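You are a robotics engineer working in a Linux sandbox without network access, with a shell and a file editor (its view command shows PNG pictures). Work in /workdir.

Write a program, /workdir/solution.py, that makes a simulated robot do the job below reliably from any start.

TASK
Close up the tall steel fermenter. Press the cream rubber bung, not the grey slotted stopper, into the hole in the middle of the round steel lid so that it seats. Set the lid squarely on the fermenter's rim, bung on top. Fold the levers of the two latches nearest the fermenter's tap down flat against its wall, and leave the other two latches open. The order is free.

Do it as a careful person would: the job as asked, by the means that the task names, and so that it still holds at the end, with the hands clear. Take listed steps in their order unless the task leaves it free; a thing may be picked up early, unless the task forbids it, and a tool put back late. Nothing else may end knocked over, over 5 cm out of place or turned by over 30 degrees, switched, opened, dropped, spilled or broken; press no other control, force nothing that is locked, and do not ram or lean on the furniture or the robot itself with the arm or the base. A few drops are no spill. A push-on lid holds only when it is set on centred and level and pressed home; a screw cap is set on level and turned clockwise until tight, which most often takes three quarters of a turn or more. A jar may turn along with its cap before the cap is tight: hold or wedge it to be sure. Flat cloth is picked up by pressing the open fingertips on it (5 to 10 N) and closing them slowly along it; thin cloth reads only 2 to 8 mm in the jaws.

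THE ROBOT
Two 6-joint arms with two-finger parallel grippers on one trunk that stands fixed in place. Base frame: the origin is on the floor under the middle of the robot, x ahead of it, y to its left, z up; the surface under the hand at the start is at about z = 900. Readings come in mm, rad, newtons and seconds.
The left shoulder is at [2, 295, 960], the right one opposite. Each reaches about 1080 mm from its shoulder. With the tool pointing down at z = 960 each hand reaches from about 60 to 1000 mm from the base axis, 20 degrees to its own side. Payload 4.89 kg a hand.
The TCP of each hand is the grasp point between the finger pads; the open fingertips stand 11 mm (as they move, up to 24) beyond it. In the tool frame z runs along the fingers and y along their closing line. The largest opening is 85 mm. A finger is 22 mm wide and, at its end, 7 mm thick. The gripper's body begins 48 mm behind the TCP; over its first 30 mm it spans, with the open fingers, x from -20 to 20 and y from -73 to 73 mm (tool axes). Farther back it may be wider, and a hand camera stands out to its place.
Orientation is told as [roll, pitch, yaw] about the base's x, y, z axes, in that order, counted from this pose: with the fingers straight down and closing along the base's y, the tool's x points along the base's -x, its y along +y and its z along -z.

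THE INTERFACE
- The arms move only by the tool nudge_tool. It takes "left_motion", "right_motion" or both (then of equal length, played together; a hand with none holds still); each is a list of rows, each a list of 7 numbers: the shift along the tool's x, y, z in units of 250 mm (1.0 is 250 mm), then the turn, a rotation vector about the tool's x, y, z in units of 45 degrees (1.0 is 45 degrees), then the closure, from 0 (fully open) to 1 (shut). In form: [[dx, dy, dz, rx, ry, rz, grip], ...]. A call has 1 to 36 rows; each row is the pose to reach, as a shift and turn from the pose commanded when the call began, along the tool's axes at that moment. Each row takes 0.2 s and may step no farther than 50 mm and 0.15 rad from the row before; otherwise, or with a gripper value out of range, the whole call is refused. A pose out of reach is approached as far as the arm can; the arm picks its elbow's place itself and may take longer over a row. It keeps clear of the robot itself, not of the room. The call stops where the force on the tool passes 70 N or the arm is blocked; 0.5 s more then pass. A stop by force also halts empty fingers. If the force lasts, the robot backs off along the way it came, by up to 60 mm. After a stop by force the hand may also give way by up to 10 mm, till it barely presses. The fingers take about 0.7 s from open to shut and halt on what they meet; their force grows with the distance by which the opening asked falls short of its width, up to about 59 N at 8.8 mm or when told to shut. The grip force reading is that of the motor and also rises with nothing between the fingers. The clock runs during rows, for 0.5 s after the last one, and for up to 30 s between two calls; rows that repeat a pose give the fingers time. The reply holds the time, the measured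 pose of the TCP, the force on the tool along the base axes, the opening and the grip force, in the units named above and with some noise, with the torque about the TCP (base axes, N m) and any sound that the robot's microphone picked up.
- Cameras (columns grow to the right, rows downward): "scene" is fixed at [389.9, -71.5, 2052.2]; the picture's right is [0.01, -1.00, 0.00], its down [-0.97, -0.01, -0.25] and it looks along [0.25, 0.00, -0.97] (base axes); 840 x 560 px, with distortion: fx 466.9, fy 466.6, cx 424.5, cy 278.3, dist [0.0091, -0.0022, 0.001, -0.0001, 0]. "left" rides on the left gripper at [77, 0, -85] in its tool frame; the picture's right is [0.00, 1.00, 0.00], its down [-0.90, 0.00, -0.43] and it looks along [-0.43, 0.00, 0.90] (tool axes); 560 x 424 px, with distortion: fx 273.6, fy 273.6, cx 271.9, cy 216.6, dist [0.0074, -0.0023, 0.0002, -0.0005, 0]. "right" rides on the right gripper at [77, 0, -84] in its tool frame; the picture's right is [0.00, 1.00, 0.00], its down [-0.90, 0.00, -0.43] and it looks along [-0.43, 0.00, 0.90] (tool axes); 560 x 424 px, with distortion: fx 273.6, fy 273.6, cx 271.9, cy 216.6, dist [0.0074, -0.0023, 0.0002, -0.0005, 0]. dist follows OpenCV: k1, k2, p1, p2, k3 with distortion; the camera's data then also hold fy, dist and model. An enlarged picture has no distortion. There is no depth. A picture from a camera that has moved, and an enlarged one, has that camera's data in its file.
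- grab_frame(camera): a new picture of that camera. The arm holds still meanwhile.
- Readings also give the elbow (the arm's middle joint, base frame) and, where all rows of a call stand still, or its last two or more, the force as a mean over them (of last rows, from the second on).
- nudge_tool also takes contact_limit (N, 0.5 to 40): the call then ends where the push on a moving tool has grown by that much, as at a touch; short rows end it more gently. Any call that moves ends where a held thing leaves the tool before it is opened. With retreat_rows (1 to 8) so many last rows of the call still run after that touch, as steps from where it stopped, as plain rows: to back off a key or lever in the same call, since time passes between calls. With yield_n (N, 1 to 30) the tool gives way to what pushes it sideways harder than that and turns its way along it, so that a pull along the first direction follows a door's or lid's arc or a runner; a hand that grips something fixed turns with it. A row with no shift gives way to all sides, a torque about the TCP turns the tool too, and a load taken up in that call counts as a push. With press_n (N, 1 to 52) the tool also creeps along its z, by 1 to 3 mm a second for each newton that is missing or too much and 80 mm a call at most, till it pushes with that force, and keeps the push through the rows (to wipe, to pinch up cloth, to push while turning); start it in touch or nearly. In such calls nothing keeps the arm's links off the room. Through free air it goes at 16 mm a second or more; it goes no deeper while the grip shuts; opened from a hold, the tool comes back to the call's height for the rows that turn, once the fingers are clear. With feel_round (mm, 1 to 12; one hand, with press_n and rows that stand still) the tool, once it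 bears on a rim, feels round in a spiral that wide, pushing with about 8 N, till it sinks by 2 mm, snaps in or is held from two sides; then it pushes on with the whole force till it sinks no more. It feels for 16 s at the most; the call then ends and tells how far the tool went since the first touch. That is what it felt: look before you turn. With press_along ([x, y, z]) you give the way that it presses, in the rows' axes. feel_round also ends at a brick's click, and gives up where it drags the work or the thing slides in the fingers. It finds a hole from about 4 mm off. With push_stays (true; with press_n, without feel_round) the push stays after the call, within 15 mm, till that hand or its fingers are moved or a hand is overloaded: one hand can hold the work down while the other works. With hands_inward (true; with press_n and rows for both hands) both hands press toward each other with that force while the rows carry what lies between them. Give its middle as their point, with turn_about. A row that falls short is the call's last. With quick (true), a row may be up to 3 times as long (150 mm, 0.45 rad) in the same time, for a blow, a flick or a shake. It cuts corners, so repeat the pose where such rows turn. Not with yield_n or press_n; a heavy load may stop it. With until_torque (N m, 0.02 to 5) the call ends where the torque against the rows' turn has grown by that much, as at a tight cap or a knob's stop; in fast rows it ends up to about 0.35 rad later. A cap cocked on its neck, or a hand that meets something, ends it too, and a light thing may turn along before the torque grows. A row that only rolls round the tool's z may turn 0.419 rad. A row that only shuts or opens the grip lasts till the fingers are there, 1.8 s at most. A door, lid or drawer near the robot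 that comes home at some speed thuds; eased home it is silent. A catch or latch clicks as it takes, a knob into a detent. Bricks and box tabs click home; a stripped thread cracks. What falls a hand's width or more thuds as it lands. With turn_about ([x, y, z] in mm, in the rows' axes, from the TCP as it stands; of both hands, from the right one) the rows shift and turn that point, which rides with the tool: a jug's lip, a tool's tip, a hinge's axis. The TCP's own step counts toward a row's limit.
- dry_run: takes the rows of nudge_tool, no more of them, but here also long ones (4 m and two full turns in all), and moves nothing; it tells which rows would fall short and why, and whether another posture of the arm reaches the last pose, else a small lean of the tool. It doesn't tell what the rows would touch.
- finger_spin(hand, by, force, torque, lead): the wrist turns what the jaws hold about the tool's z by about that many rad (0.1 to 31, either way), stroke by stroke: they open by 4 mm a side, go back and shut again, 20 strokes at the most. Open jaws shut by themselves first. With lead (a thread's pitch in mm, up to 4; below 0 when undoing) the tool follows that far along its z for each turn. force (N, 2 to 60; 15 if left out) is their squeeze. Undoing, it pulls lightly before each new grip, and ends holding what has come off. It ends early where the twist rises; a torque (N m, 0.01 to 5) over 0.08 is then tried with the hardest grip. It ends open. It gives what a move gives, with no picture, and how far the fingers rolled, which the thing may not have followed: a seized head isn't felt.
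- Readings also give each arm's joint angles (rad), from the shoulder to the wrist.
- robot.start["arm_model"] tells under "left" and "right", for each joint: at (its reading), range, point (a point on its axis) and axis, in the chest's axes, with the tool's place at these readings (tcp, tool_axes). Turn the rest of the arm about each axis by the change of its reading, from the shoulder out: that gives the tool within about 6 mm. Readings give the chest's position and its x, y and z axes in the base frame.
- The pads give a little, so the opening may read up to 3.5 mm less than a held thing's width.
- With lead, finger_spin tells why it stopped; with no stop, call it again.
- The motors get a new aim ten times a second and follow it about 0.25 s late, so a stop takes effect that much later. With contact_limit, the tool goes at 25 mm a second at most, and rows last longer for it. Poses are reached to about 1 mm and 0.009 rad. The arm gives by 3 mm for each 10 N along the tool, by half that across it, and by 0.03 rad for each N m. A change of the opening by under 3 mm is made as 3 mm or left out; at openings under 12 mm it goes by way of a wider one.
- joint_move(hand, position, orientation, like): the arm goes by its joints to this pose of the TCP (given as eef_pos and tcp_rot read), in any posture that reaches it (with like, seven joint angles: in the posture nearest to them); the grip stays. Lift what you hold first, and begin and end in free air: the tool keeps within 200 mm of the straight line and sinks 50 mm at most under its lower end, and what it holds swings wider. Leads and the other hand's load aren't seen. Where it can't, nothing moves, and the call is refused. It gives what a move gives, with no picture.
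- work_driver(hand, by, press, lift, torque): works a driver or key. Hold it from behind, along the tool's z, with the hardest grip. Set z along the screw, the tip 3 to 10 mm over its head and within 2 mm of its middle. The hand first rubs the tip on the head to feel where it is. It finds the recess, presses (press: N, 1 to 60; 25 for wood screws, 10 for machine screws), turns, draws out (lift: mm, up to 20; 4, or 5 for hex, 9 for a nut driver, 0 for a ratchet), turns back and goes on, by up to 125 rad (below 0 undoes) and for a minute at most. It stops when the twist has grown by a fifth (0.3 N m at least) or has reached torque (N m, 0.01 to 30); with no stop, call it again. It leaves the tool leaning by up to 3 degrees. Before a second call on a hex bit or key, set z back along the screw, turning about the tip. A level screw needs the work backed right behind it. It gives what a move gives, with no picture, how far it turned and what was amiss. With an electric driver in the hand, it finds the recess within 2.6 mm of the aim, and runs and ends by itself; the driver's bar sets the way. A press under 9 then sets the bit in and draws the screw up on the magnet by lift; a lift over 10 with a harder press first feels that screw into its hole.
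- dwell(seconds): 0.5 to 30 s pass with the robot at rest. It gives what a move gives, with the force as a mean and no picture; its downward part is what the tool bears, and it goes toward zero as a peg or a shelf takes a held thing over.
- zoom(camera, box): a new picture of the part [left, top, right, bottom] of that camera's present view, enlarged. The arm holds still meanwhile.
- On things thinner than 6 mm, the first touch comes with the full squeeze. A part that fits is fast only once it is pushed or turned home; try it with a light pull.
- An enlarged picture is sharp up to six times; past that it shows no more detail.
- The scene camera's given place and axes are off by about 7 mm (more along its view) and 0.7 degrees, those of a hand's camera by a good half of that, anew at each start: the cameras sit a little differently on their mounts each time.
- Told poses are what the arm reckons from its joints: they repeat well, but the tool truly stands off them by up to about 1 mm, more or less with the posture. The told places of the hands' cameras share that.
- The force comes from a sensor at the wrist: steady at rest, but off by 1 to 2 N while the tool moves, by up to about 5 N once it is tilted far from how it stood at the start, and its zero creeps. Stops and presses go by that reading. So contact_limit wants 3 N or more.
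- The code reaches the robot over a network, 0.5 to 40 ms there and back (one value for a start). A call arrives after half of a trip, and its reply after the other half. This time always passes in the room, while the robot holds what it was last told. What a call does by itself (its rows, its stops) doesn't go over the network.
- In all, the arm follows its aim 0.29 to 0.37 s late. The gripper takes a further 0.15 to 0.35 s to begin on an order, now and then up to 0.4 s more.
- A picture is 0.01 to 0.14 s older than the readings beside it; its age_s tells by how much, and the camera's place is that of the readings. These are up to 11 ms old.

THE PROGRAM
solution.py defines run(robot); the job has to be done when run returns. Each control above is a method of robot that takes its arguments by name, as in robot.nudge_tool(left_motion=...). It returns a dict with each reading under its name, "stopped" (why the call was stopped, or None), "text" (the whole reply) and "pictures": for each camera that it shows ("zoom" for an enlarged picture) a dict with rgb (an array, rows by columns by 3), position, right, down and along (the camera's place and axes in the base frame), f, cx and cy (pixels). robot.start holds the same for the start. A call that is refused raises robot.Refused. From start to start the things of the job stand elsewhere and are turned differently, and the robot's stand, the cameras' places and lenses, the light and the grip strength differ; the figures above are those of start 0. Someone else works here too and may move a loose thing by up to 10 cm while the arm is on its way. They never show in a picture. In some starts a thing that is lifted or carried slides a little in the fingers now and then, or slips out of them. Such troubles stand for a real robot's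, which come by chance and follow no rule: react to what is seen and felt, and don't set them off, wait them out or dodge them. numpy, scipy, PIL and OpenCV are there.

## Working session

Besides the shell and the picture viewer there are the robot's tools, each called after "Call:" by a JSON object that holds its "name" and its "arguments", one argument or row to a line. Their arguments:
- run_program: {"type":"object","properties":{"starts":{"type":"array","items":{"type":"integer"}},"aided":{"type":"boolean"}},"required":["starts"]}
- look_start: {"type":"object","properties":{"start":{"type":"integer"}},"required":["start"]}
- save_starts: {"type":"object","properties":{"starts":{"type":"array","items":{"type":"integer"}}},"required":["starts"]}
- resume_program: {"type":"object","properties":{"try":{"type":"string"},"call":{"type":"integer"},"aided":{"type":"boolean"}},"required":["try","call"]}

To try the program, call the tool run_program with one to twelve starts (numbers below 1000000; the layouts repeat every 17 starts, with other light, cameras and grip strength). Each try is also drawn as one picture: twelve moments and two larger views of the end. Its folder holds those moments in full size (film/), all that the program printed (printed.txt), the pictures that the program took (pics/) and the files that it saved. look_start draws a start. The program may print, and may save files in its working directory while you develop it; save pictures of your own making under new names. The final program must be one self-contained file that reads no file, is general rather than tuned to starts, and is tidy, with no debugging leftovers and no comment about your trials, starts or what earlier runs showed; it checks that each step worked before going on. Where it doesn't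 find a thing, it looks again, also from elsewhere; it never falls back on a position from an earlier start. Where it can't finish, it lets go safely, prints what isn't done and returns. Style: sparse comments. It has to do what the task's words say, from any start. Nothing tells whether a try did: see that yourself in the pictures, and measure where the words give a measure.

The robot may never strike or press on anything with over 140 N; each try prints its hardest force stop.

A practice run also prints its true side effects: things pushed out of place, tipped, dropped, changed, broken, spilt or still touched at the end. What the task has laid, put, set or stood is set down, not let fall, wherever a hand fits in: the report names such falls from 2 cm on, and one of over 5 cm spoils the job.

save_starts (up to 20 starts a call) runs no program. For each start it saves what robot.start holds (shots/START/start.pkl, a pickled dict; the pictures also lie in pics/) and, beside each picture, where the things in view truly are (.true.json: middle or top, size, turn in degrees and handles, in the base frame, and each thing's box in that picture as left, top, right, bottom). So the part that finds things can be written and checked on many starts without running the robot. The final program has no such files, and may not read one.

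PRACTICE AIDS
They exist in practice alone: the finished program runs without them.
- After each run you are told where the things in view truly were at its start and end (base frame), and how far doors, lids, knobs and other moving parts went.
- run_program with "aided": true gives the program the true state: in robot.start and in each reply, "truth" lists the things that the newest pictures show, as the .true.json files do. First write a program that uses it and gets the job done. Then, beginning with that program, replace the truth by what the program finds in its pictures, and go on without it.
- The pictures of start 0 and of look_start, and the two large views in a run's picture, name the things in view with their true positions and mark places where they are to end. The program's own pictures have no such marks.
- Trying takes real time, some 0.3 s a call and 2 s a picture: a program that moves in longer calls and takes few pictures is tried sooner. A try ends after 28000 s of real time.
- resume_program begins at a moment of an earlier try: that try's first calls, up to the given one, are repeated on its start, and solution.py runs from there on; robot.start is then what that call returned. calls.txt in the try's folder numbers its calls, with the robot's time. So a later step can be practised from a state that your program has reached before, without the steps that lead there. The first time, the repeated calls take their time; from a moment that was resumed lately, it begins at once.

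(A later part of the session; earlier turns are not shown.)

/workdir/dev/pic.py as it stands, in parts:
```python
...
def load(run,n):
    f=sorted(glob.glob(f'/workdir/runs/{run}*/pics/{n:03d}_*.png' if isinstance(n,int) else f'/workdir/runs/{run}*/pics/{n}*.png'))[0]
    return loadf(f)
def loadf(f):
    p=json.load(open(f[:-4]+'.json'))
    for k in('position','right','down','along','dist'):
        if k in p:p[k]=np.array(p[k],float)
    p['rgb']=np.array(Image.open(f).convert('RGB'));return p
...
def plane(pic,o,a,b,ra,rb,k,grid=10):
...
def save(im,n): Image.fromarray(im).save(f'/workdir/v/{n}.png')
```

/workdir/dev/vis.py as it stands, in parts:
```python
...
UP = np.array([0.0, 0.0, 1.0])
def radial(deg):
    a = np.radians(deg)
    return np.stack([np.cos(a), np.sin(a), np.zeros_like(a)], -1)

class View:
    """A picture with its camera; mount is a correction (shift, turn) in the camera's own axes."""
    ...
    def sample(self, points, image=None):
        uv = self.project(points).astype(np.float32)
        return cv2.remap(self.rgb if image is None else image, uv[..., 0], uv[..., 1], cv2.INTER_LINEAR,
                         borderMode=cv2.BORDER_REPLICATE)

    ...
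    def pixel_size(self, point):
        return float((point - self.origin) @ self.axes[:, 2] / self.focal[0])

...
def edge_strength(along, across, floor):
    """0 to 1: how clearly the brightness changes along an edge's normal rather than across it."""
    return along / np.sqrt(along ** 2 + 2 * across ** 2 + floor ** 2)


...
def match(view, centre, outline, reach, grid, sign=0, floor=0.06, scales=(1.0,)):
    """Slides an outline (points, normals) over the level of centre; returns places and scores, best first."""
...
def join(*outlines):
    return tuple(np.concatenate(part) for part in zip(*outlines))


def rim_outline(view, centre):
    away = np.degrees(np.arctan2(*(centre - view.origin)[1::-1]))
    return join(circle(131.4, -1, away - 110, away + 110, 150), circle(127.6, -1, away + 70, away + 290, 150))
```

```bash
cd /workdir; cat dev/pic.py dev/mont.py dev/kin.py; for f in dev/e*.py; do echo "=== $f"; cat $f; done
```

```text
import json,glob,numpy as np,cv2
from PIL import Image
def load(run,n):
    f=sorted(glob.glob(f'/workdir/runs/{run}*/pics/{n:03d}_*.png' if isinstance(n,int) else f'/workdir/runs/{run}*/pics/{n}*.png'))[0]
    return loadf(f)
def loadf(f):
    p=json.load(open(f[:-4]+'.json'))
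    for k in('position','right','down','along','dist'):
        if k in p:p[k]=np.array(p[k],float)
    p['rgb']=np.array(Image.open(f).convert('RGB'));return p
def project(pic,P):
    d=np.asarray(P,float)-pic['position']
    z=d@pic['along']
    return np.stack([pic['cx']+pic['f']*(d@pic['right'])/z,pic['cy']+pic.get('fy',pic['f'])*(d@pic['down'])/z],-1)
def plane(pic,o,a,b,ra,rb,k,grid=10):
    A,B=np.meshgrid(np.arange(ra[0],ra[1],1/k),np.arange(rb[1],rb[0],-1/k))
    uv=project(pic,np.array(o)+A[...,None]*np.array(a)+B[...,None]*np.array(b)).astype(np.float32)
    im=cv2.remap(pic['rgb'],uv[...,0],uv[...,1],cv2.INTER_CUBIC)
    if grid:
        o=im.copy()
        for x in range(int(np.ceil(ra[0]/grid))*grid,int(ra[1]),grid):
            X=int((x-ra[0])*k);cv2.line(o,(X,0),(X,9999),(255,255,0),1);cv2.putText(im,str(x),(X+2,10),0,.35,(255,0,0))
        for y in range(int(np.ceil(rb[0]/grid))*grid,int(rb[1]),grid):
            Y=int((rb[1]-y)*k);cv2.line(o,(0,Y),(9999,Y),(255,255,0),1);cv2.putText(im,str(y),(2,Y-2),0,.35,(255,0,0))
        im=cv2.addWeighted(im,.75,o,.25,0)
    return im
def save(im,n): Image.fromarray(im).save(f'/workdir/v/{n}.png')
import sys,glob,numpy as np
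from PIL import Image,ImageDraw
def mont(files,out,cols=3,flip=False,size=(560,424)):
    W,H=size;rows=(len(files)+cols-1)//cols
    M=Image.new('RGB',(W*cols,H*rows))
    for i,f in enumerate(files):
        im=Image.open(f).convert('RGB')
        if flip and 'scene' not in f: im=im.rotate(180)
        im.thumbnail((W,H));ImageDraw.Draw(im).text((4,4),'/'.join(f.split('/')[-3::2]),fill=(255,255,0))
        M.paste(im,(W*(i%cols),H*(i//cols)))
    M.save(out)
if __name__=='__main__':
    run,out,cols,flip=sys.argv[1:5]
    fs=[]
    for n in sys.argv[5:]: fs+=sorted(glob.glob(f'/workdir/runs/{run}*/pics/{n.zfill(3) if n.isdigit() else n}*.png'))
    mont(fs,f'/workdir/v/{out}.png',int(cols),flip=='1')
import numpy as np, pickle
from scipy.spatial.transform import Rotation as Rot
R0=np.diag([-1.,1,-1])
class Arm:
    def __init__(s,m,chest=(0,0,960)):
        s.at=np.array(m['at']);s.rng=np.array(m['range']);s.pt=np.array(m['point'])+chest;s.ax=np.array(m['axis'])
        s.tcp=np.array(m['tcp'])+chest;s.R=np.array(m['tool_axes']).T
        s.idx=[i for i in range(7) if np.linalg.norm(s.ax[i])>.5]
    def fk(s,q):
        R=np.eye(3);t=np.zeros(3);P=[];A=[]
        for i in s.idx:
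            P.append(R@s.pt[i]+t);A.append(R@s.ax[i])
            Ri=Rot.from_rotvec(s.ax[i]/np.linalg.norm(s.ax[i])*(q[i]-s.at[i])).as_matrix()
            t=t+R@(s.pt[i]-Ri@s.pt[i]);R=R@Ri
        return R@s.tcp+t,R@s.R,np.array(P),np.array(A)
    def ik(s,p,R,q0,n=60,lim=True):
        q=np.array(q0,float)
        for _ in range(n):
            pp,RR,P,A=s.fk(q)
            e=np.r_[(p-pp)/300,Rot.from_matrix(R@RR.T).as_rotvec()]
            if np.linalg.norm(e)<1e-5:break
            J=np.vstack([np.cross(A,pp-P).T/300,A.T])
            d=J.T@np.linalg.solve(J@J.T+1e-4*np.eye(6),e)
            d*=min(1,.3/np.abs(d).max())
            q[s.idx]+=d
            if lim:q=np.clip(q,s.rng[:,0],s.rng[:,1])
        return q,np.linalg.norm(e)
def tool(az,tilt,roll=0):
    "z leans by tilt from straight down toward azimuth az; roll about z (deg)"
    return (Rot.from_euler('z',az,degrees=True)*Rot.from_euler('y',-tilt,degrees=True)).as_matrix()@R0@Rot.from_euler('z',roll,degrees=True).as_matrix()
d=pickle.load(open('/workdir/shots/0/start.pkl','rb'))
ARMS={h:Arm(d['arm_model'][h]) for h in('left','right')}
=== dev/e1.py
def run(robot):
    b=Bot(robot)
    b.both((np.array([480,230,1150.]),tool(-90,45)),(np.array([474,-290,1150.]),tool(90,45)))
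    b.show('left');b.show('right')
    print(b.last['text'],b.last.keys(),b.last['pictures'].keys())
    b.both((np.array([500,200,935.]),tool(-90,45)),(np.array([474,-270,935.]),tool(90,45)))
    b.show('left');b.show('right')
    p=b.grab('left');z=b.zoom_at('left',p,[500,130,912],6);print({k:v for k,v in z.items() if k!='rgb'},z['rgb'].shape)
    b.zoom_at('left',p,[474,-51,915],2)
    p=b.grab('right');b.zoom_at('right',p,[474,-51,915],2);b.zoom_at('right',p,[474,-51,925],6);b.zoom_at('right',p,[350,-51,910],6)
    b.grab('scene')
    b.both((np.array([450,250,1200.]),tool(-45,45)),(np.array([474,-270,1200.]),tool(55,45)))
    b.move('right',[739-185*.574,25-185*.819,1185],tool(55,45));b.show('right')
    p=b.grab('right');b.zoom_at('right',p,[739,25,1195],5)
    b.move('right',[474,-300,1200],tool(55,45))
    b.move('left',[739-185*.819,25+185*.574,1200],tool(-35,45));b.show('left')
    p=b.grab('left');b.zoom_at('left',p,[739,25,1195],5)
    b.grab('scene');b.grab('right')
=== dev/e2.py
def G(w): return float(np.clip(1-w/85,0,1))
def run(robot):
    b=Bot(robot)
    D=tool(0,0)
    b.both((np.array([500,130,1050.]),D),(np.array([474,-290,1150.]),tool(90,45)))
    b.move('right',[474,-250,950],tool(90,45))
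    for g in (0,G(60),G(36),1):
        b.move('left',[450,220,935],D,grip=g,hold=4);b.show('left','pre')
        b.move('left',[450,220,900],D,step=5,contact_limit=4);b.show('left','touch');b.dwell();b.show('left','dw')
        b.move('left',[450,220,935],D)
    b.move('left',[450,220,1000],D,grip=G(60))
    b.move('left',[500,130,1000],D)
    b.move('left',[500,130,938],D,step=20,hold=1);b.show('left','at bung')
    b.jaws('left',G(31));b.show('left','gripped')
    b.move('left',[500,130,1000],D,step=20);b.show('left','up')
    b.grab('left')
    b.move('left',[474,-51,1000],D)
    b.move('left',[474,-51,975],D,hold=1);b.move('left',[474,-51,975],D,hold=1);b.show('left','above')
    p=b.grab('right');b.zoom_at('right',p,[474,-51,940],5)
    b.move('left',[474,-51,940],D,step=2,contact_limit=5);b.show('left','touch');print(b.last['text'][:300])
    b.zoom_at('right',p,[474,-51,940],5)
    for n in (10,20,30,40,50):
        b.last=robot.nudge_tool(left_motion=[[0,0,0,0,0,0,b.grip['left']]]*6,press_n=n);b.show('left','press %d'%n);print(b.last['text'][:200].split('time')[0],[l for l in b.last['text'].split('\n') if 'ound' in l])
    b.zoom_at('right',p,[474,-51,940],5)
    b.jaws('left',G(60));b.show('left','open')
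    b.move('left',[474,-51,1000],D)
    z=b.zoom_at('right',p,[474,-51,940],5)
    print(b.r.grab_frame(camera='scene')['truth'])
=== dev/e3.py
def run(robot):
    b=Bot(robot)
    D=tool(0,0)
    b.move('left',[475,-51,985],D,grip=1,hold=5);b.show('left','above')
    b.move('left',[475,-51,955],D,step=3,contact_limit=4);b.show('left','touch');extra(b)
    p=b.grab('right')
    for n in (10,20,30,40,50):
        b.last=robot.nudge_tool(left_motion=[[0,0,0,0,0,0,1]]*6,press_n=n);b.show('left','press %d'%n);extra(b)
    b.move('left',[475,-51,985],D,hold=1)
    b.zoom_at('right',p,[474,-51,940],5)
    b.move('left',[475,-51,985],D,grip=G(60),hold=4)
    b.move('left',[475,-51,955.5],D,step=15,hold=2);b.show('left','at')
    b.jaws('left',1);b.dwell();b.show('left','gripped')
    b.move('left',[475,-51,975],D,step=3,hold=2);b.dwell();b.show('left','lifted');extra(b)
    b.zoom_at('right',p,[474,-51,940],2)
    truth(b,'lid','bung')
=== dev/e4.py
def run(robot):
    b=Bot(robot)
    L=np.array([474.7,-51,931]);F=np.array([867,-63,1217.])
    b.move('left',[500,200,1100],tool(-60,45),grip=0)
    b.move('left',[480,200,955],tool(-90,45))
    T=50
    R=tool(70,T)
    def tcp(c,R,zlow):
        # corner arc centre over the bung axis
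        corner=R@np.array([6.,0,18])
        return np.array([c[0],c[1],zlow+5])-corner
    g=tcp(L,R,L[2]+1.5)
    b.move('right',g+[0,0,40],R,grip=G(60),hold=3);b.show('right','above')
    b.move('right',g+[0,0,-10],R,step=3,contact_limit=3);b.show('right','touch');print(g)
    z=b.pose('right')[0][2]
    b.move('right',[g[0],g[1],z+4.5],R,hold=1);b.show('right','at')
    pl=b.grab('left');b.zoom_at('left',pl,[474,-51,940],4)
    b.jaws('right',1);b.dwell();b.show('right','gripped')
    b.zoom_at('left',pl,[474,-51,940],4)
    p0=b.pose('right')[0]
    b.move('right',p0+[0,0,25],R,step=6,hold=1);b.dwell();b.show('right','lifted');extra(b)
    b.grab('left');b.grab('right');truth(b,'lid','bung')
    b.move('right',p0+[0,0,360],R,step=30);b.show('right','up');extra(b)
    truth(b,'lid','bung')
    R2=tool(20,T)
    off=R2@R.T@(p0-L)
    b.move('right',F+[0,0,70]+off,R2,step=25,turn=.08,hold=2);b.show('right','over');extra(b)
    truth(b,'lid','bung')
    b.move('left',[480,200,1200],tool(-45,45))
    b.move('left',[640,165,1215],tool(-45,45))
    b.move('right',F+[0,0,36]+off,R2,step=10,hold=2);b.dwell();b.show('right','over');extra(b)
    b.grab('left');b.grab('right');truth(b,'lid','bung')
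    b.move('right',F+[0,0,10]+off,R2,step=2,contact_limit=7);b.show('right','touch');extra(b);b.dwell();b.show('right')
    print('lid top z',b.pose('right')[0]-off)
    pl=b.grab('left');b.zoom_at('left',pl,[775,30,1215],3);truth(b,'lid','bung')
    b.jaws('right',G(60));b.dwell();b.show('right','open')
    b.move('right',b.pose('right')[0]+[0,0,50],R2)
    b.zoom_at('left',pl,[775,30,1215],3);truth(b,'lid','bung','fermenter')
    b.move('right',[560,-300,1300],tool(50,45))
=== dev/e5.py
def run(robot):
    b=Bot(robot)
    F=np.array([867,-63,1217.])
    az=145.1;e=np.array([np.cos(np.radians(az)),np.sin(np.radians(az)),0]);up=np.array([0,0,1.])
    R=tool(az-180,45)
    piv=F+136.5*e-34*up
    def at(ang,rad): return piv+rad*(np.cos(np.radians(ang))*e+np.sin(np.radians(ang))*up)-R@np.array([-11.,0,24])
    b.move('right',[739-200*.574,25-200*.819,1185],tool(55,45))
    b.move('left',at(35,44)+40*e+20*up,R,grip=1,hold=3)
    b.move('left',at(35,44),R,step=10,hold=1);b.dwell();b.show('left','start');f0=b.force('left')
    pr=b.grab('right');b.zoom_at('right',pr,[739,25,1190],4)
    for a in (25,15,0,-15,-30,-45,-55,-65,-72,-78,-82,-85,-88):
        b.move('left',at(a,38),R,step=3,hold=2);df=b.force('left')-f0
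        c=b.pose('left')[0]+b.pose('left')[1]@np.array([-11.,0,24])-piv
        z=robot.zoom(camera='right',box=[200,240,340,346]) if a in(0,-30,-55,-72,-82,-88) else robot.grab_frame(camera='scene')
        print(a,'F out,up',round(df@e,1),round(df[2],1),'corner',round(c@e,1),round(c[2],1),b.last['stopped'],[(t['name'][-9:],t.get('now'),t['centre']) for t in z['truth'] if t['name'] in('front left lid latch','fermenter','fermenter lid')]);extra(b)
    b.move('left',at(-88,38)+40*e,R,step=10);extra(b)
    b.zoom_at('right',pr,[739,25,1190],4)
    truth(b,'lid','latch','fermenter')
=== dev/e6.py
def run(robot):
    b=Bot(robot);b.grip={'left':0.,'right':1.}
    p0,R=b.pose('right');R=tool(20,50)
    p0=np.array([856.9,-65.9,1277.8])
    def tr():
        T=robot.grab_frame(camera='left')['truth']
        return [(t['name'][-7:],t.get('centre',t.get('top')),t.get('tilt'),t.get('foot_top_z')) for t in T if t['name'] in('fermenter lid','fermenter')]
    for d in [(0,0),(2,0),(-2,0),(0,2),(0,-2),(0,-3.5),(0,3.5),(-3.5,0),(3.5,0),(0,-5),(-5,0),(0,-8),(-8,0)]:
        p=p0+[*d,0]
        b.move('right',p,R,step=10,hold=2);b.move('right',p,R,step=10,hold=2);f0=b.force('right');t0=np.array(b.last['right_torque']);s=b.pose('right')[0]-p0
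        b.move('right',p-[0,0,20],R,step=2,contact_limit=8)
        b.dwell()
        print(d,s,'->',b.pose('right')[0]-p0,'F',b.force('right')-f0,'T',np.round(100*(b.last['right_torque']-t0)),tr());
        b.last=robot.nudge_tool(right_motion=[[0,0,0,0,0,0,1]]*8,press_n=10,press_along=[float(x) for x in b.pose('right')[1].T@[0,0,-1]])
        print('      press',b.pose('right')[0]-p0,'F',b.force('right')-f0,'T',np.round(100*(b.last['right_torque']-t0)),tr());extra(b)
        b.move('right',b.pose('right')[0]*[1,1,0]+[0,0,p0[2]],R,step=5)
=== dev/e7.py
def aim(P,az,tilt,dist):
    R=tool(az,tilt);d=R@np.array([-.43,0,.903])
    return np.array(P,float)-dist*d-R@CAM,R
def run(robot):
    b=Bot(robot)
    th={t['name']:t for t in robot.start['truth']}
    F=np.array(th['fermenter rim']['top']);L=np.array(th['fermenter lid']['centre'][:2]+[931.]);B=F+[-367,193,0];B[2]=925
    b.both((np.array([300,430,1300.]),tool(0,0)),(np.array([300,-430,1300.]),tool(0,0)),hold=1);b.show('left');b.show('right')
    s=b.grab('scene');b.zoom_at('scene',s,F-[30,0,60],s['f']/200 and 2.2*467/s['f']);b.zoom_at('scene',s,B,6);b.grab('right')
    for az,tilt,d in [(0,0,380),(-70,0,190),(40,0,190),(-30,35,190),(0,-20,200)]:
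        b.move('left',*aim(B,az,tilt,d),hold=2);b.show('left')
        p=b.grab('left');b.zoom_at('left',p,B,4)
    b.move('left',L+[0,0,80],tool(0,0),hold=2)
    p=b.grab('left');b.zoom_at('left',p,L,3)
    b.move('left',[450,200,1380],tool(-20,0))
    b.move('left',[F[0]-230,F[1]+110,1380],tool(-25,5),hold=2);b.show('left');b.grab('left')
    b.move('left',[300,430,1300.],tool(0,0))
    b.move('right',[F[0]-230,F[1]-110,1380],tool(25,5),hold=2);b.show('right');b.grab('right')
    b.move('right',[600,-800,1300],tool(-60,20),hold=2);b.show('right');b.grab('right')
```

```bash
cd /workdir; for f in dev/t*.py; do echo "=== $f"; cat $f; done; cat dev/T.json | head -c 2500; ls runs/008_start0/pics v
```

```text
=== dev/t1.py
from vis import *
from pic import loadf,plane,save,glob
import json,time
np.set_printoptions(precision=2,suppress=True)
T=json.load(open('T.json'))
out=[]
for s in (0,13,6,9):
    fs=sorted(glob.glob(f'/workdir/runs/008_start{s}/pics/*.png'))[3:]
    F=np.array(T[str(s)]['F'])
    for i in (1,16,17):
        p=loadf(fs[i]);v=View(p);t=time.time()
        r=match(v,F,rim_outline(v,F),25,.5,scales=np.arange(.98,1.021,.005))
        print(s,i,r[0][0]-F,r[0][1:],r[1][1],time.time()-t)
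        if i==1 and s in(13,9):
            c=r[0][0];e=radial(199.3);t=radial(289.3)
            a=plane(p,c*[1,1,0]+[0,0,1005],e,t,(110,220),(-110,50),3)
            b=plane(p,c*[1,1,0]+[0,0,1169],t,-e,(110,220),(-80,80),3)
            d=plane(p,c*[1,1,0]+[0,0,1190],radial(145.1),radial(235.1),(110,220),(-40,40),3)
            f=plane(p,c*[1,1,0]+[0,0,1190],radial(235.1),radial(325.1),(110,220),(-40,40),3)
            out.append(np.hstack([a,b,np.vstack([d,f])]))
save(cv2.resize(np.vstack(out),None,fx=1.3,fy=1.3),'a')
=== dev/t2.py
from vis import *
from pic import loadf,plane,save,glob
import json,time,pickle
np.set_printoptions(precision=2,suppress=True)
T=json.load(open('T.json'))
def bung_outline(): return join(circle(17.8,count=32))
for s in range(17):
    d=pickle.load(open(f'/workdir/shots/{s}/start.pkl','rb'));v=View(d['pictures']['scene']);t=time.time()
    F,L,B=(np.array(T[str(s)][k]) for k in'FLB')
    c=np.array([700,0,1217.])
    r=match(v,c,circle(129,count=72),600,3,scales=(.98,1.01))
    c[2]=905
    l=match(v,c,circle(134,count=72),600,3,scales=(.985,1.01))
    c[2]=931
    h=match(v,c,circle(17,count=24),600,2,sign=1,floor=.15)
    c[2]=925
    b=match(v,c,circle(4.5,count=12),600,1.2,sign=1,floor=.15)
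    b2=[(x[0],x[1],match(v,x[0],bung_outline(),2,1,floor=.03)[0][1]) for x in b]
    b2.sort(key=lambda x:-x[1]*x[2])
    f=lambda r,X:f'{(r[0][0]-X)[:2]} {r[0][1]:.2f}/{r[1][1]:.2f}'
    print(s,'rim',f(r,F),'lid',f(l,L),'hole',f(h,L),'bung',f(b2,B),f'{b2[0][2]:.2f}/{b2[1][2]:.2f}',round(time.time()-t,1))
=== dev/t3.py
from vis import *
from pic import loadf,plane,save,glob
import json,time,pickle
np.set_printoptions(precision=2,suppress=True)
T=json.load(open('T.json'))
for s in (0,13,6,9):
    fs=sorted(glob.glob(f'/workdir/runs/008_start{s}/pics/*.png'))[3:]
    F,L,B=(np.array(T[str(s)][k],float) for k in'FLB')
    obs=[]
    for i in (5,7,9,11,13):
        p=loadf(fs[i]);v=View(p)
        r=match(v,B,circle(4.2,count=48),25,.5,sign=1)
        r2=match(v,r[0][0],circle(4.2,count=64),1.5,.1,sign=1,scales=np.arange(.9,1.11,.025))
        o=match(v,r[0][0],circle(17.6,count=64),1.5,.2,scales=np.arange(.94,1.06,.01),floor=.02)
        print(s,i,r2[0][0]-B,round(r[0][1],2),round(r[1][1],2),round(r2[0][2],3),'outer',o[0][0]-B,round(o[0][1],2),round(o[0][2],3))
        obs.append((p,v.project(r2[0][0])))
    def res(x):
        out=[]
        for p,uv in obs:
            v=View(dict(p,rgb=np.zeros((1,1,3))),x[:6]);out+=list((v.project(x[6:])-uv)*v.pixel_size(x[6:])/.3)
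        return np.r_[out,x[:3]/4,x[3:6]/.008]
    o=least_squares(res,np.r_[np.zeros(6),B],x_scale=[1,1,1,.002,.002,.002,1,1,1])
    print('  mount',o.x[:3],np.degrees(o.x[3:6]),'B',o.x[6:]-B,'res',o.fun[:10]*.3,'sd',np.sqrt(np.diag(np.linalg.inv(o.jac.T@o.jac)))*[1,1,1,57,57,57,1,1,1])
    v=View(loadf(fs[15]),o.x[:6]);r=match(v,L,circle(17,count=64),10,.25,sign=1,scales=np.arange(.9,1.11,.01));print('  hole',r[0][0]-L,r[0][1:])
    v=View(loadf(fs[16]),o.x[:6]);r=match(v,F,rim_outline(v,F),25,.5,scales=np.arange(.96,1.021,.005));print('  rim',r[0][0]-F,r[0][1:])
=== dev/t4.py
from kin import *
import json
np.set_printoptions(precision=2,suppress=True,linewidth=150)
from scipy.optimize import approx_fprime
C=np.array([77.,0,-85]);A=np.array([[0,1,0],[-.903,0,-.43],[-.43,0,.903]]).T
def obs(x,R,t):
    p=-R@np.array(t);ax=R@A;o=p+R@C+ax@x[:3];ax=ax@Rot.from_rotvec(x[3:6]).as_matrix()
    c=(x[6:]-o)@ax;return c[:2]/c[2]*np.linalg.norm(np.array(t)-C)
P=[(0,0,(0,0,280)),(-55,0,(0,0,140)),(-20,0,(30,95,140)),(20,0,(30,-95,140)),(55,0,(0,0,140)),(0,40,(90,0,140))]
J=np.vstack([approx_fprime(np.zeros(9),lambda x:obs(x,tool(a,t),v),1e-6)/.3 for a,t,v in P]+[np.diag([.25]*3+[125]*3+[0]*3)])
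S=np.linalg.inv(J.T@J);print(np.sqrt(np.diag(S))*[1,1,1,57,57,57,1,1,1])
T=json.load(open('T.json'))
base={'left':np.array([60,420]),'right':np.array([60,-420])}
def bearing(h,p):d=p[:2]-base[h];return np.degrees(np.arctan2(d[1],d[0]))
def chk(h,p,R):
    a=ARMS[h];q0=a.at.copy();q0[1]=.2;q0[3]=1.7;q0[4]=2
    q,e=a.ik(p,R,q0,lim=False);return np.degrees(q),e,a.fk(q)[2]
for h,sg in(('left',-1),('right',1)):
  for name,poses in(('cal',P),('tilt0',[(0,50,(6,0,24))]),('tilt20',[(20*sg,50,(6,0,24))]),('tilt30',[(30*sg,50,(6,0,24))])):
    Q=[];bad=0;W=[]
    for x in(330,420,500,600):
      for y in(-260,-150,-50,40,140):
        L=np.array([x,y,931.])
        for a,t,v in poses:
            R=tool(bearing(h,L)+a,t);q,e,pts=chk(h,L-R@np.array(v),R)
            if e>1e-3:bad+=1;print('  bad',h,x,y,a,t,v)
            else:Q.append(q);W.append(pts[3])
    print(h,name,bad,np.min(Q,0).round(),np.max(Q,0).round(),'wrist1 min',np.min(W,0).round())
for F in sorted({tuple(t['F']) for t in T.values()}):
    F=np.array(F);h='left' if F[1]>0 else 'right'
    print(F,h,round(bearing(h,F)),[(t,d,chk(h,F+[0,0,98]-tool(bearing(h,F)+d,t)@np.array([6,0,24]),tool(bearing(h,F)+d,t))[0][3].round()) for t in(45,50) for d in(0,)])
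{"0": {"F": [867.0, -63.0, 1217.0], "L": [474.0, -51.0, 931], "B": [500.0, 130.0, 925]}, "1": {"F": [817.0, -63.0, 1217.0], "L": [421.0, -137.0, 931], "B": [450.0, 130.0, 925]}, "2": {"F": [917.0, -63.0, 1217.0], "L": [507.0, -136.0, 931], "B": [550.0, 130.0, 925]}, "3": {"F": [867.0, -13.0, 1217.0], "L": [465.0, -148.0, 931], "B": [500.0, 180.0, 925]}, "4": {"F": [867.0, 37.0, 1217.0], "L": [439.0, 16.0, 931], "B": [500.0, 230.0, 925]}, "5": {"F": [917.0, 37.0, 1217.0], "L": [505.0, 37.0, 931], "B": [550.0, 230.0, 925]}, "6": {"F": [817.0, -63.0, 1217.0], "L": [419.0, -150.0, 931], "B": [450.0, 130.0, 925]}, "7": {"F": [867.0, -63.0, 1217.0], "L": [448.0, -114.0, 931], "B": [500.0, 130.0, 925]}, "8": {"F": [867.0, -63.0, 1217.0], "L": [457.0, -169.0, 931], "B": [500.0, 130.0, 925]}, "9": {"F": [867.0, -13.0, 1217.0], "L": [456.0, -90.0, 931], "B": [500.0, 180.0, 925]}, "10": {"F": [867.0, 37.0, 1217.0], "L": [465.0, -50.0, 931], "B": [500.0, 230.0, 925]}, "11": {"F": [867.0, -63.0, 1217.0], "L": [459.0, -104.0, 931], "B": [500.0, 130.0, 925]}, "12": {"F": [917.0, -13.0, 1217.0], "L": [500.0, -88.0, 931], "B": [550.0, 180.0, 925]}, "13": {"F": [867.0, -13.0, 1217.0], "L": [453.0, -108.0, 931], "B": [500.0, 180.0, 925]}, "14": {"F": [867.0, -13.0, 1217.0], "L": [455.0, -31.0, 931], "B": [500.0, 180.0, 925]}, "15": {"F": [917.0, 37.0, 1217.0], "L": [502.0, -80.0, 931], "B": [550.0, 230.0, 925]}, "16": {"F": [867.0, 37.0, 1217.0], "L": [452.0, 28.0, 931], "B": [500.0, 230.0, 925]}}runs/008_start0/pics:
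000_left.json
000_left.png
000_right.json
000_right.png
000_scene.json
000_scene.png
002_scene.json
002_scene.png
003_zoom.json
003_zoom.png
004_zoom.json
004_zoom.png
005_right.json
005_right.png
007_left.json
007_left.png
008_zoom.json
008_zoom.png
011_left.json
011_left.png
012_zoom.json
012_zoom.png
014_left.json
014_left.png
015_zoom.json
015_zoom.png
018_left.json
018_left.png
019_zoom.json
019_zoom.png
021_left.json
021_left.png
022_zoom.json
022_zoom.png
025_left.json
025_left.png
026_zoom.json
026_zoom.png
029_left.json
029_left.png
033_right.json
033_right.png
036_right.json
036_right.png

v:
a.png
scenes0.png
scenes1.png
scenes2.png
scenes3.png
scenes4.png
```

View /workdir/start0/pics/000_scene.png

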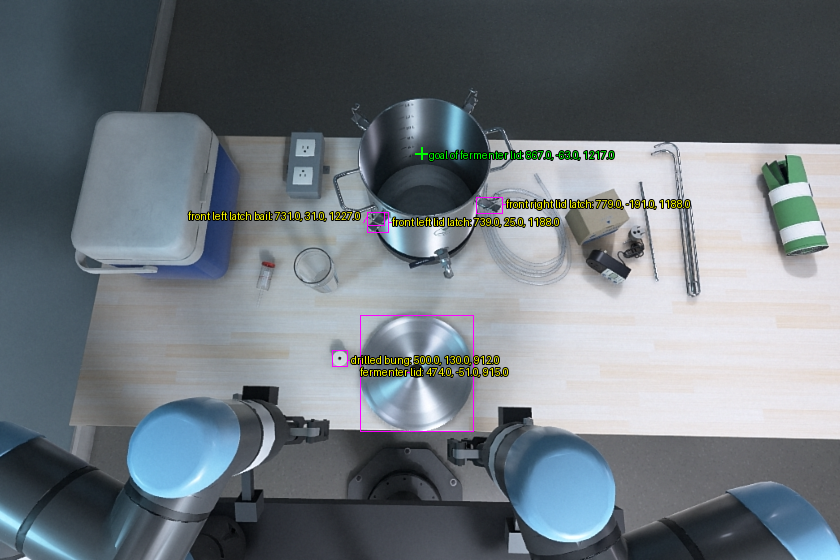

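```bash
cd /workdir/dev; cat > t5.py <<'EOF'
from vis import *
from pic import loadf,plane,save,glob
import json,time,pickle
np.set_printoptions(precision=2,suppress=True)
T=json.load(open('T.json'))
def stroke(a,b,count=12):
    a,b=np.array(a,float),np.array(b,float)
    n=np.cross(UP,b-a)
    return np.linspace(a,b,count),np.tile(n/np.linalg.norm(n),(count,1))
LEVER=join(stroke((146,8.3,-30),(178,8.3,-21.5)),stroke((146,-8.3,-30),(178,-8.3,-21.5)),stroke((179.3,-6,-21),(179.3,6,-21),8))
TAP=join(stroke((141,-28,-197),(141,-82,-197)),stroke((154,-28,-197),(154,-82,-197)),stroke((170,6.5,-227),(195,6.5,-227),8),stroke((170,-6.5,-227),(195,-6.5,-227),8))
def around(view,centre,outline,az,floor=.06):
    turns=Rot.from_euler('z',az[:,None],degrees=True).as_matrix()
    points,normals=(part@turns.transpose(0,2,1) for part in outline)
    points=points+centre
    light=cv2.GaussianBlur(np.log(view.rgb.mean(-1)+25),(0,0),.7)
    step=view.pixel_size(centre)
    a,b=((view.sample(points+step*d,light)-view.sample(points-step*d,light))/2 for d in(normals,np.cross(UP,normals)))
    return np.abs(edge_strength(a,b,floor)).mean(-1)
az=np.arange(0,360,.25)
def rep(v,F,tag):
    r=match(v,F,rim_outline(v,F),25,.5,scales=np.arange(.96,1.021,.005));c,sc,k=r[0]
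    # slide the centre along the ray so that the scale is one
    c=v.origin+(c-v.origin)*(.985/k)
    s=around(v,c,LEVER,az);s4=s.reshape(4,-1);m=s4.mean(0);i=m.argmax();far=np.abs((az[:360]-az[i]+45)%90-45)>8
    t=around(v,c,TAP,az);j=t.argmax();far2=np.abs((az-az[j]+180)%360-180)>25
    print(tag,round(k,3),c-F,'latch',az[i],round(m[i],2),round(m[far].max(),2),s4[:,i],'tap',az[j],round(t[j],2),round(t[far2].max(),2))
for s in (0,13,6,9):
    fs=sorted(glob.glob(f'/workdir/runs/008_start{s}/pics/*.png'))[3:]
    rep(View(loadf(fs[1])),np.array(T[str(s)]['F']),f'z{s}')
for s in range(17):
    d=pickle.load(open(f'/workdir/shots/{s}/start.pkl','rb'));rep(View(d['pictures']['scene']),np.array(T[str(s)]['F']),s)
EOF
python3 t5.py; cd /workdir/dev; python3 mont.py 008 a 2 0 3
```

```text
z0 1.005 [-13.    -2.82  16.62] latch 55.0 0.59 0.24 [0.51 0.67 0.76 0.4 ] tap 199.75 0.65 0.42
z13 0.975 [ 9.24 11.6  -8.73] latch 56.25 0.64 0.25 [0.69 0.67 0.7  0.5 ] tap 199.75 0.73 0.44
z6 0.98 [ 2.77  4.56 -3.98] latch 55.5 0.53 0.23 [0.63 0.67 0.42 0.41] tap 201.75 0.57 0.51
z9 0.975 [-6.62  4.03 -8.72] latch 55.75 0.54 0.27 [0.5  0.73 0.58 0.36] tap 199.5 0.72 0.52
0 1.0 [-9.73 -3.11 12.53] latch 54.5 0.65 0.34 [0.5  0.75 0.74 0.59] tap 199.5 0.74 0.54
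1 0.995 [ 2.29 14.6   8.4 ] latch 56.0 0.63 0.3 [0.5  0.86 0.76 0.4 ] tap 200.25 0.75 0.57
2 1.0 [-3.45 18.89 12.54] latch 54.75 0.59 0.28 [0.47 0.64 0.74 0.49] tap 199.0 0.67 0.56
3 0.995 [5.81 7.32 8.56] latch 55.75 0.6 0.31 [0.48 0.78 0.71 0.42] tap 200.5 0.72 0.58
4 0.975 [17.1  16.85 -8.31] latch 54.5 0.5 0.38 [0.42 0.34 0.77 0.47] tap 200.0 0.6 0.58
5 0.98 [-4.3  -5.4  -4.04] latch 55.25 0.57 0.37 [0.44 0.79 0.65 0.39] tap 200.25 0.64 0.59
6 0.98 [ 2.91  7.49 -3.98] latch 55.5 0.51 0.36 [0.47 0.45 0.78 0.34] tap 198.5 0.58 0.54
7 0.98 [-1.42 -1.4  -4.31] latch 56.0 0.56 0.29 [0.34 0.79 0.69 0.43] tap 201.0 0.77 0.57
8 0.985 [ 5.16 -8.98  0.  ] latch 55.75 0.6 0.31 [0.59 0.57 0.78 0.47] tap 198.25 0.7 0.46
9 0.975 [-6.76  3.96 -8.72] latch 55.25 0.6 0.32 [0.39 0.84 0.76 0.4 ] tap 200.0 0.79 0.58
10 1.005 [-1.4  17.52 16.93] latch 55.5 0.62 0.27 [0.55 0.75 0.73 0.45] tap 199.5 0.74 0.59
11 0.98 [19.16 -5.97 -4.3 ] latch 54.75 0.63 0.33 [0.54 0.71 0.76 0.51] tap 199.75 0.74 0.52
12 0.985 [-12.53   3.46   0.  ] latch 56.0 0.59 0.3 [0.44 0.83 0.76 0.34] tap 201.0 0.63 0.55
13 0.975 [ 9.   11.71 -8.73] latch 56.5 0.65 0.28 [0.7  0.75 0.66 0.49] tap 199.25 0.75 0.5
14 0.97 [  5.02   5.96 -13.01] latch 56.25 0.6 0.31 [0.52 0.82 0.63 0.44] tap 200.5 0.8 0.6
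15 1.0 [16.38 -5.83 12.66] latch 56.0 0.6 0.3 [0.53 0.8  0.62 0.44] tap 200.75 0.69 0.56
16 0.985 [14.55 14.99  0.  ] latch 55.5 0.59 0.34 [0.43 0.7  0.79 0.46] tap 200.25 0.65 0.6
```

View /workdir/v/a.png

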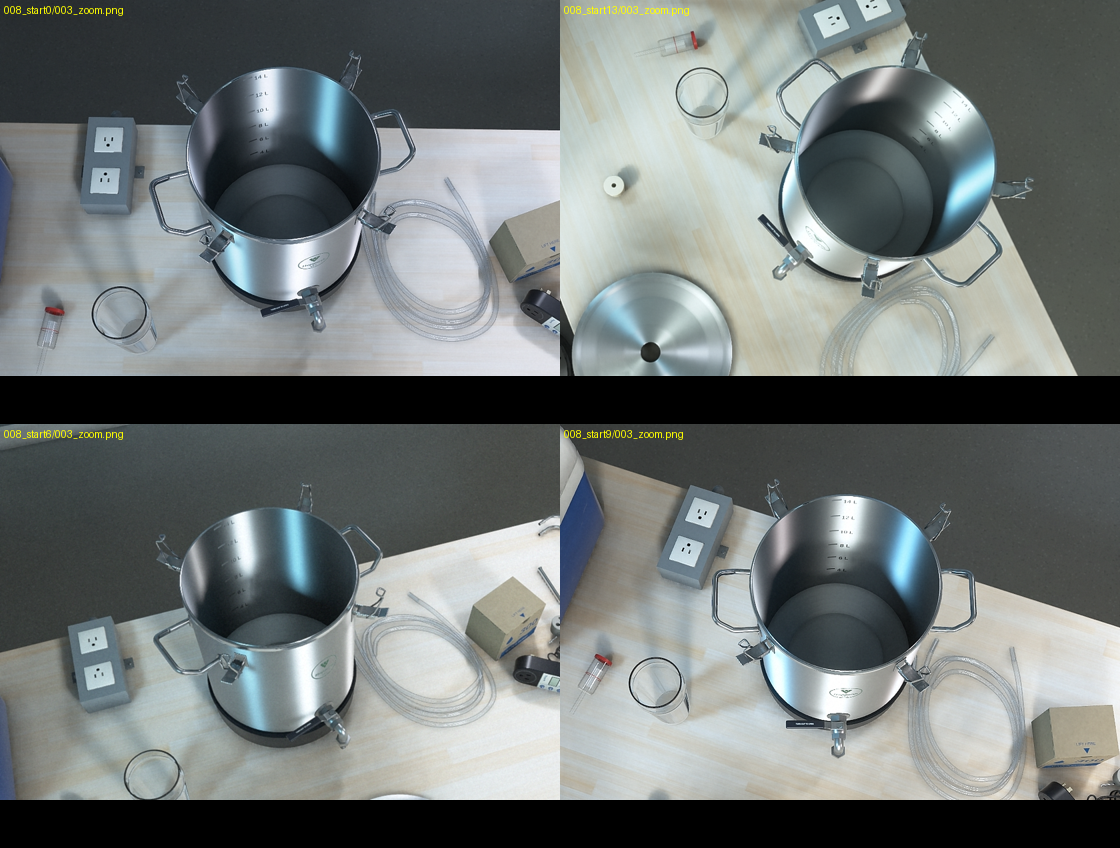

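```bash
cd /workdir/dev; cat > t6.py <<'EOF'
exec(open('t5.py').read().split('az=np.arange')[0])
az=np.arange(0,360,.5)
def sym(*pts,count=10):
    return join(*[stroke((a[0],s*a[1],a[2]),(b[0],s*b[1],b[2]),count) for a,b in zip(pts[::2],pts[1::2]) for s in(1,-1)])
parts={'lever':join(stroke((141,-28,-197),(141,-82,-197)),stroke((154,-28,-197),(154,-82,-197))),
 'spout':sym((170,6.5,-215),(192,6.5,-222)),'body':sym((135,10.5,-212),(165,10.5,-212))}
V=[]
for s in (0,13,6,9):
    fs=sorted(glob.glob(f'/workdir/runs/008_start{s}/pics/*.png'))[3:]
    V.append((View(loadf(fs[1])),np.array(T[str(s)]['F']),f'z{s}'))
for s in range(17):
    d=pickle.load(open(f'/workdir/shots/{s}/start.pkl','rb'));V.append((View(d['pictures']['scene']),np.array(T[str(s)]['F']),s))
out=[]
for v,F,tag in V:
    c,sc,k=match(v,F,rim_outline(v,F),25,.5,scales=np.arange(.96,1.021,.005))[0]
    c=v.origin+(c-v.origin)*(.985/k)
    line=[]
    S={n:around(v,c,o,az) for n,o in parts.items()};S['all']=S['lever']*(S['spout']+S['body'])/2
    for n,t in S.items():
        near=np.abs(az-199.3)<4;far=np.abs(az-199.3)>25
        line.append(f'{n} {t[near].max():.2f}/{t[far].max():.2f}@{az[far][t[far].argmax()]:.0f}')
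    print(tag,*line)
    if str(tag)[0]=='z':
        e=radial(199.3);t=radial(289.3)
        out.append(np.hstack([plane(v.pic,c+[0,0,-212],e,t,(110,220),(-100,50),3),plane(v.pic,c+[0,0,-48],t,-e,(110,200),(-75,75),3)]))
save(np.vstack([np.hstack(out[:2]),np.hstack(out[2:])]),'a')
EOF
python3 t6.py
```

```text
z0 lever 0.73/0.54@83 spout 0.51/0.51@276 body 0.48/0.64@268 all 0.34/0.15@275
z13 lever 0.94/0.50@82 spout 0.54/0.54@122 body 0.45/0.53@250 all 0.44/0.15@118
z6 lever 0.72/0.71@229 spout 0.50/0.48@328 body 0.62/0.48@285 all 0.23/0.13@229
z9 lever 0.81/0.52@101 spout 0.61/0.53@295 body 0.42/0.63@110 all 0.37/0.21@100
0 lever 0.81/0.67@234 spout 0.67/0.68@14 body 0.63/0.60@268 all 0.46/0.25@66
1 lever 0.83/0.70@228 spout 0.70/0.69@300 body 0.64/0.62@104 all 0.50/0.24@96
2 lever 0.76/0.64@238 spout 0.58/0.65@300 body 0.50/0.58@104 all 0.40/0.26@100
3 lever 0.84/0.69@72 spout 0.56/0.77@296 body 0.45/0.58@108 all 0.41/0.25@70
4 lever 0.66/0.87@236 spout 0.60/0.71@330 body 0.64/0.58@324 all 0.36/0.25@300
5 lever 0.71/0.89@254 spout 0.59/0.64@94 body 0.68/0.64@100 all 0.39/0.31@93
6 lever 0.69/0.81@229 spout 0.52/0.71@328 body 0.66/0.59@287 all 0.37/0.18@298
7 lever 0.84/0.73@228 spout 0.65/0.70@300 body 0.63/0.58@326 all 0.52/0.27@66
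8 lever 0.88/0.61@67 spout 0.58/0.55@261 body 0.59/0.49@133 all 0.46/0.15@70
9 lever 0.87/0.69@98 spout 0.69/0.72@296 body 0.52/0.68@108 all 0.52/0.28@99
10 lever 0.88/0.64@113 spout 0.65/0.61@108 body 0.52/0.66@123 all 0.47/0.22@104
11 lever 0.86/0.69@234 spout 0.67/0.69@15 body 0.60/0.55@268 all 0.51/0.22@64
12 lever 0.73/0.80@236 spout 0.64/0.70@298 body 0.63/0.58@326 all 0.33/0.24@69
13 lever 0.94/0.63@80 spout 0.56/0.61@109 body 0.50/0.57@250 all 0.46/0.18@118
14 lever 0.87/0.70@235 spout 0.73/0.84@298 body 0.66/0.66@104 all 0.53/0.27@96
15 lever 0.76/0.67@240 spout 0.65/0.81@301 body 0.55/0.68@102 all 0.43/0.27@99
16 lever 0.69/0.91@242 spout 0.58/0.71@335 body 0.73/0.57@302 all 0.44/0.23@84
```

View /workdir/v/a.png

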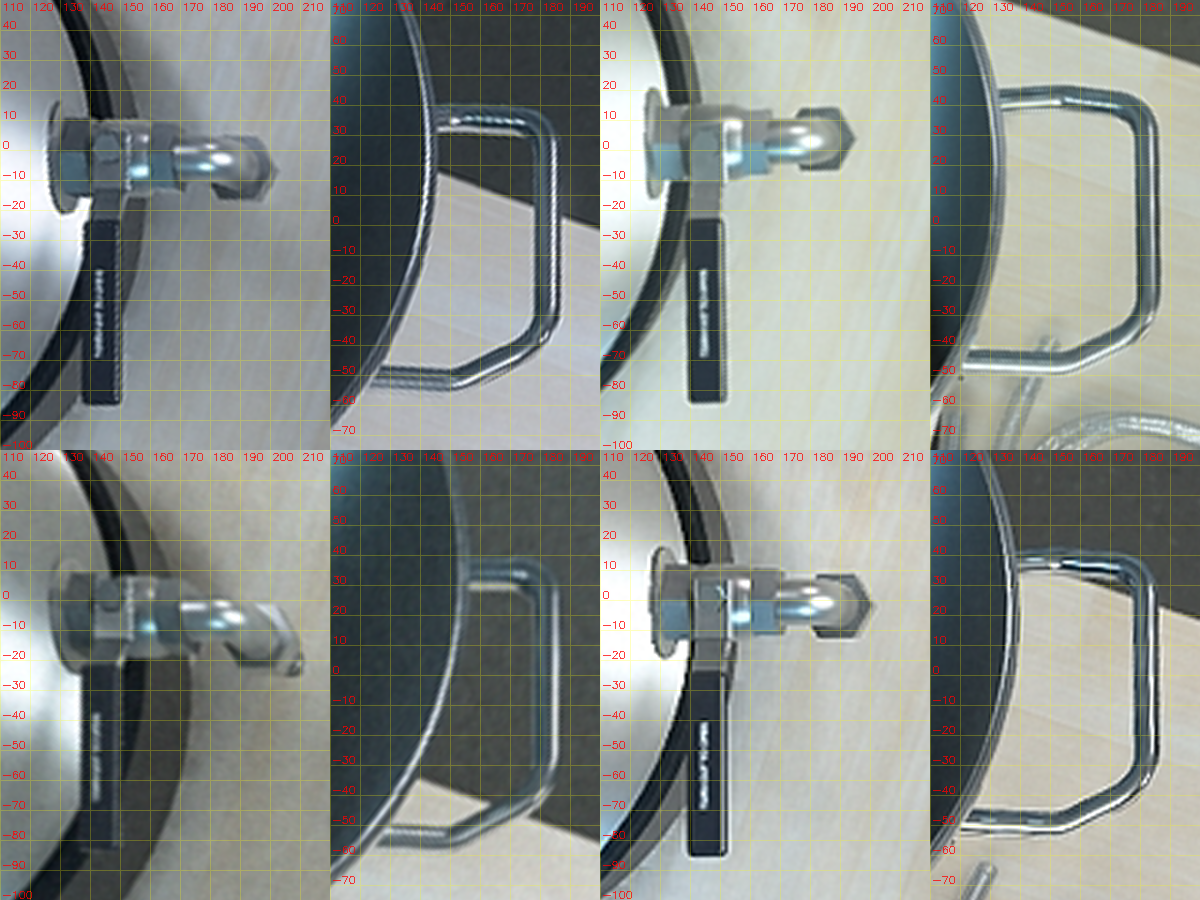

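```bash
cd /workdir; cat runs/008_start0/pics/003_zoom.json; echo; cat runs/008_start0/pics/007_left.json; echo; cat runs/005_start0/calls.txt | head -30; cat runs/005_start0/printed.txt | head -40
```

```text
{"position": [389.9, -71.5, 2052.2], "right": [0.0101, -0.9999, 0.0], "down": [-0.967, -0.0098, -0.2547], "along": [0.2546, 0.0026, -0.967], "f": 1028.1, "cx": 425.4, "cy": 497.4, "age_s": 0.088}
{"position": [337.3, 129.2, 1267.3], "right": [0.0007, 1.0, 0.0007], "down": [0.902, -0.0009, 0.4317], "along": [0.4317, 0.0002, -0.902], "f": 273.6, "cx": 271.9, "cy": 216.6, "fy": 273.6, "dist": [0.0074, -0.0023, 0.0002, -0.0005, 0], "model": "radial", "age_s": 0.029}
1 3.7 s nudge_tool
2 5.6 s nudge_tool
3 7.8 s nudge_tool
4 9.9 s nudge_tool
5 10.9 s dwell
6 11.8 s nudge_tool
7 13.4 s nudge_tool
8 15.0 s nudge_tool
9 16.0 s dwell
10 16.9 s nudge_tool
11 18.5 s nudge_tool
12 20.0 s nudge_tool
13 21.0 s dwell
14 21.8 s nudge_tool
15 23.5 s nudge_tool
16 24.9 s nudge_tool
17 25.9 s dwell
18 26.8 s nudge_tool
19 27.9 s nudge_tool
20 29.2 s nudge_tool
21 30.9 s nudge_tool
22 32.5 s nudge_tool
23 34.0 s nudge_tool
24 34.0 s grab_frame
25 35.8 s nudge_tool
26 36.8 s nudge_tool
27 37.9 s nudge_tool
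28 37.9 s grab_frame
29 37.9 s zoom
30 40.7 s nudge_tool
above right t 75.0 p [471.4, -60.0, 993.5] rot [  0.3 -49.9  69.8] F [-4.8, 1.8, -0.7] T [-0.09, -0.4, -0.55] w 60.5 g 0.1 q [  8.2   1.9   0.  134.6 165.7  47.5 -50.1] stop None
touch right t 78.9 p [471.8, -60.2, 951.4] rot [ -0.2 -50.1  70.2] F [-4.8, 2.0, -0.1] T [-0.08, -0.35, -0.52] w 60.5 g 0.3 q [  8.2   8.4   0.  137.2 175.1  47.5 -50.2] stop stopped in row 17 (right hand): the force on the tool changed by as much as was asked; the commanded pose now lies on the row's line, as far along as the tool got
[471.3 -60.3 953.7]
at right t 80.0 p [470.4, -60.1, 955.5] rot [ -0.4 -50.1  70.3] F [-4.6, 1.7, -0.7] T [-0.07, -0.37, -0.53] w 60.5 g 0.0 q [  8.2   7.6   0.  137.1 174.3  47.6 -50.2] stop None
gripped right t 83.1 p [470.5, -60.3, 955.7] rot [ -0.4 -50.   70.2] F [-4.8, 1.8, -0.8] T [-0.06, -0.39, -0.6] w 35.6 g 58.9 q [  8.3   7.5   0.  137.1 174.4  47.7 -50. ] stop None
lifted right t 85.9 p [470.9, -60.9, 980.3] rot [  0.4 -49.7  69.7] F [-4.6, 1.7, -5.4] T [-0.1, -0.36, -0.53] w 35.6 g 58.5 q [  8.2   3.5   0.  135.4 167.9  47.6 -50.3] stop None
   truth fermenter lid [474.0, -51.0, 940.0] tilt 1 yaw -90.0 [923.0, 957.0] None
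   truth drilled bung [474.0, -51.0, 955.0] tilt 1 yaw -90.0 [942.0, 968.0] None
up right t 89.0 p [469.5, -61.3, 1316.4] rot [  0.2 -50.2  69.9] F [-4.5, 1.8, -5.4] T [-0.09, -0.35, -0.52] w 35.6 g 58.8 q [  8.  -14.6   0.   97.1 111.8  47.2 -50.3] stop None
   truth fermenter lid [473.0, -51.0, 1276.0] tilt 0 yaw -90.0 [1260.0, 1292.0] None
   truth drilled bung [473.0, -51.0, 1291.0] tilt 0 yaw -90.0 [1279.0, 1304.0] None
over right t 93.3 p [856.9, -65.9, 1312.7] rot [ -0.1 -50.1  19.9] F [-1.2, -0.5, -4.6] T [0.02, -0.01, -0.04] w 35.6 g 58.5 q [ 13.8  31.7   0.   47.9 129.6  85.4  -3.9] stop None
   truth fermenter lid [867.0, -62.0, 1272.0] tilt 0 yaw -140.0 [1257.0, 1288.0] None
   truth drilled bung [867.0, -62.0, 1288.0] tilt 0 yaw -140.0 [1275.0, 1300.0] None
over right t 100.0 p [857.3, -65.8, 1277.8] rot [ -0.1 -50.   20.4] F [-1.4, -0.5, -4.3] T [0.01, 0.0, -0.04] w 35.6 g 58.7 q [ 13.7  31.    0.   54.2 135.   84.9  -4.3] stop None
   truth fermenter lid [867.0, -62.0, 1237.0] tilt 0 yaw -140.0 [1221.0, 1254.0] None
   truth drilled bung [867.0, -62.0, 1253.0] tilt 0 yaw -140.0 [1240.0, 1265.0] None
   truth cool box lid [850.0, 539.0, 1125.0] tilt None yaw None None -0.0
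touch right t 102.5 p [856.5, -65.4, 1267.5] rot [  0.5 -50.1  19.5] F [-1.6, -0.2, -2.6] T [0.18, -0.02, -0.04] w 35.6 g 58.8 q [ 13.8  30.8   0.   56.1 136.8  85.1  -3.7] stop stopped in row 10 (right hand): the force on the tool changed by as much as was asked; the commanded pose now lies on the row's line, as far along as the tool got
   TEXT ["stopped in row 10 (right hand): the force on the tool changed by as much as was asked; the commanded pose now lies on the row's line, as far along as the tool got"]
 right t 103.5 p [856.6, -65.4, 1267.7] rot [  0.4 -50.   19.7] F [-1.6, -0.2, -2.8] T [0.18, 0.05, 0.0] w 35.6 g 58.9 q [ 13.8  30.8   0.   56.  136.7  85.1  -3.8] stop None
lid top z [ 866.4  -62.6 1243. ]
   truth fermenter lid [867.0, -62.0, 1227.0] tilt 0 yaw -141.0 [1211.0, 1243.0] None
   truth drilled bung [867.0, -62.0, 1242.0] tilt 0 yaw -141.0 [1230.0, 1255.0] None
   truth cool box lid [850.0, 539.0, 1125.0] tilt None yaw None None -0.0
open right t 106.2 p [856.7, -65.4, 1267.4] rot [  0.4 -50.   19.6] F [-1.2, -0.3, 0.0] T [0.01, -0.01, -0.04] w 60.5 g 0.0 q [ 13.8  30.9   0.   56.  136.7  85.1  -3.8] stop None
   truth fermenter lid [867.0, -62.0, 1227.0] tilt 0 yaw -141.0 [1211.0, 1242.0] None
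   truth drilled bung [867.0, -62.0, 1242.0] tilt 0 yaw -141.0 [1229.0, 1254.0] None
   truth fermenter [838.0, -73.0, 1058.0] tilt 0 yaw -71.0 [900.0, 1217.0] None
   truth cool box lid [850.0, 539.0, 1125.0] tilt None yaw None None -0.0
```

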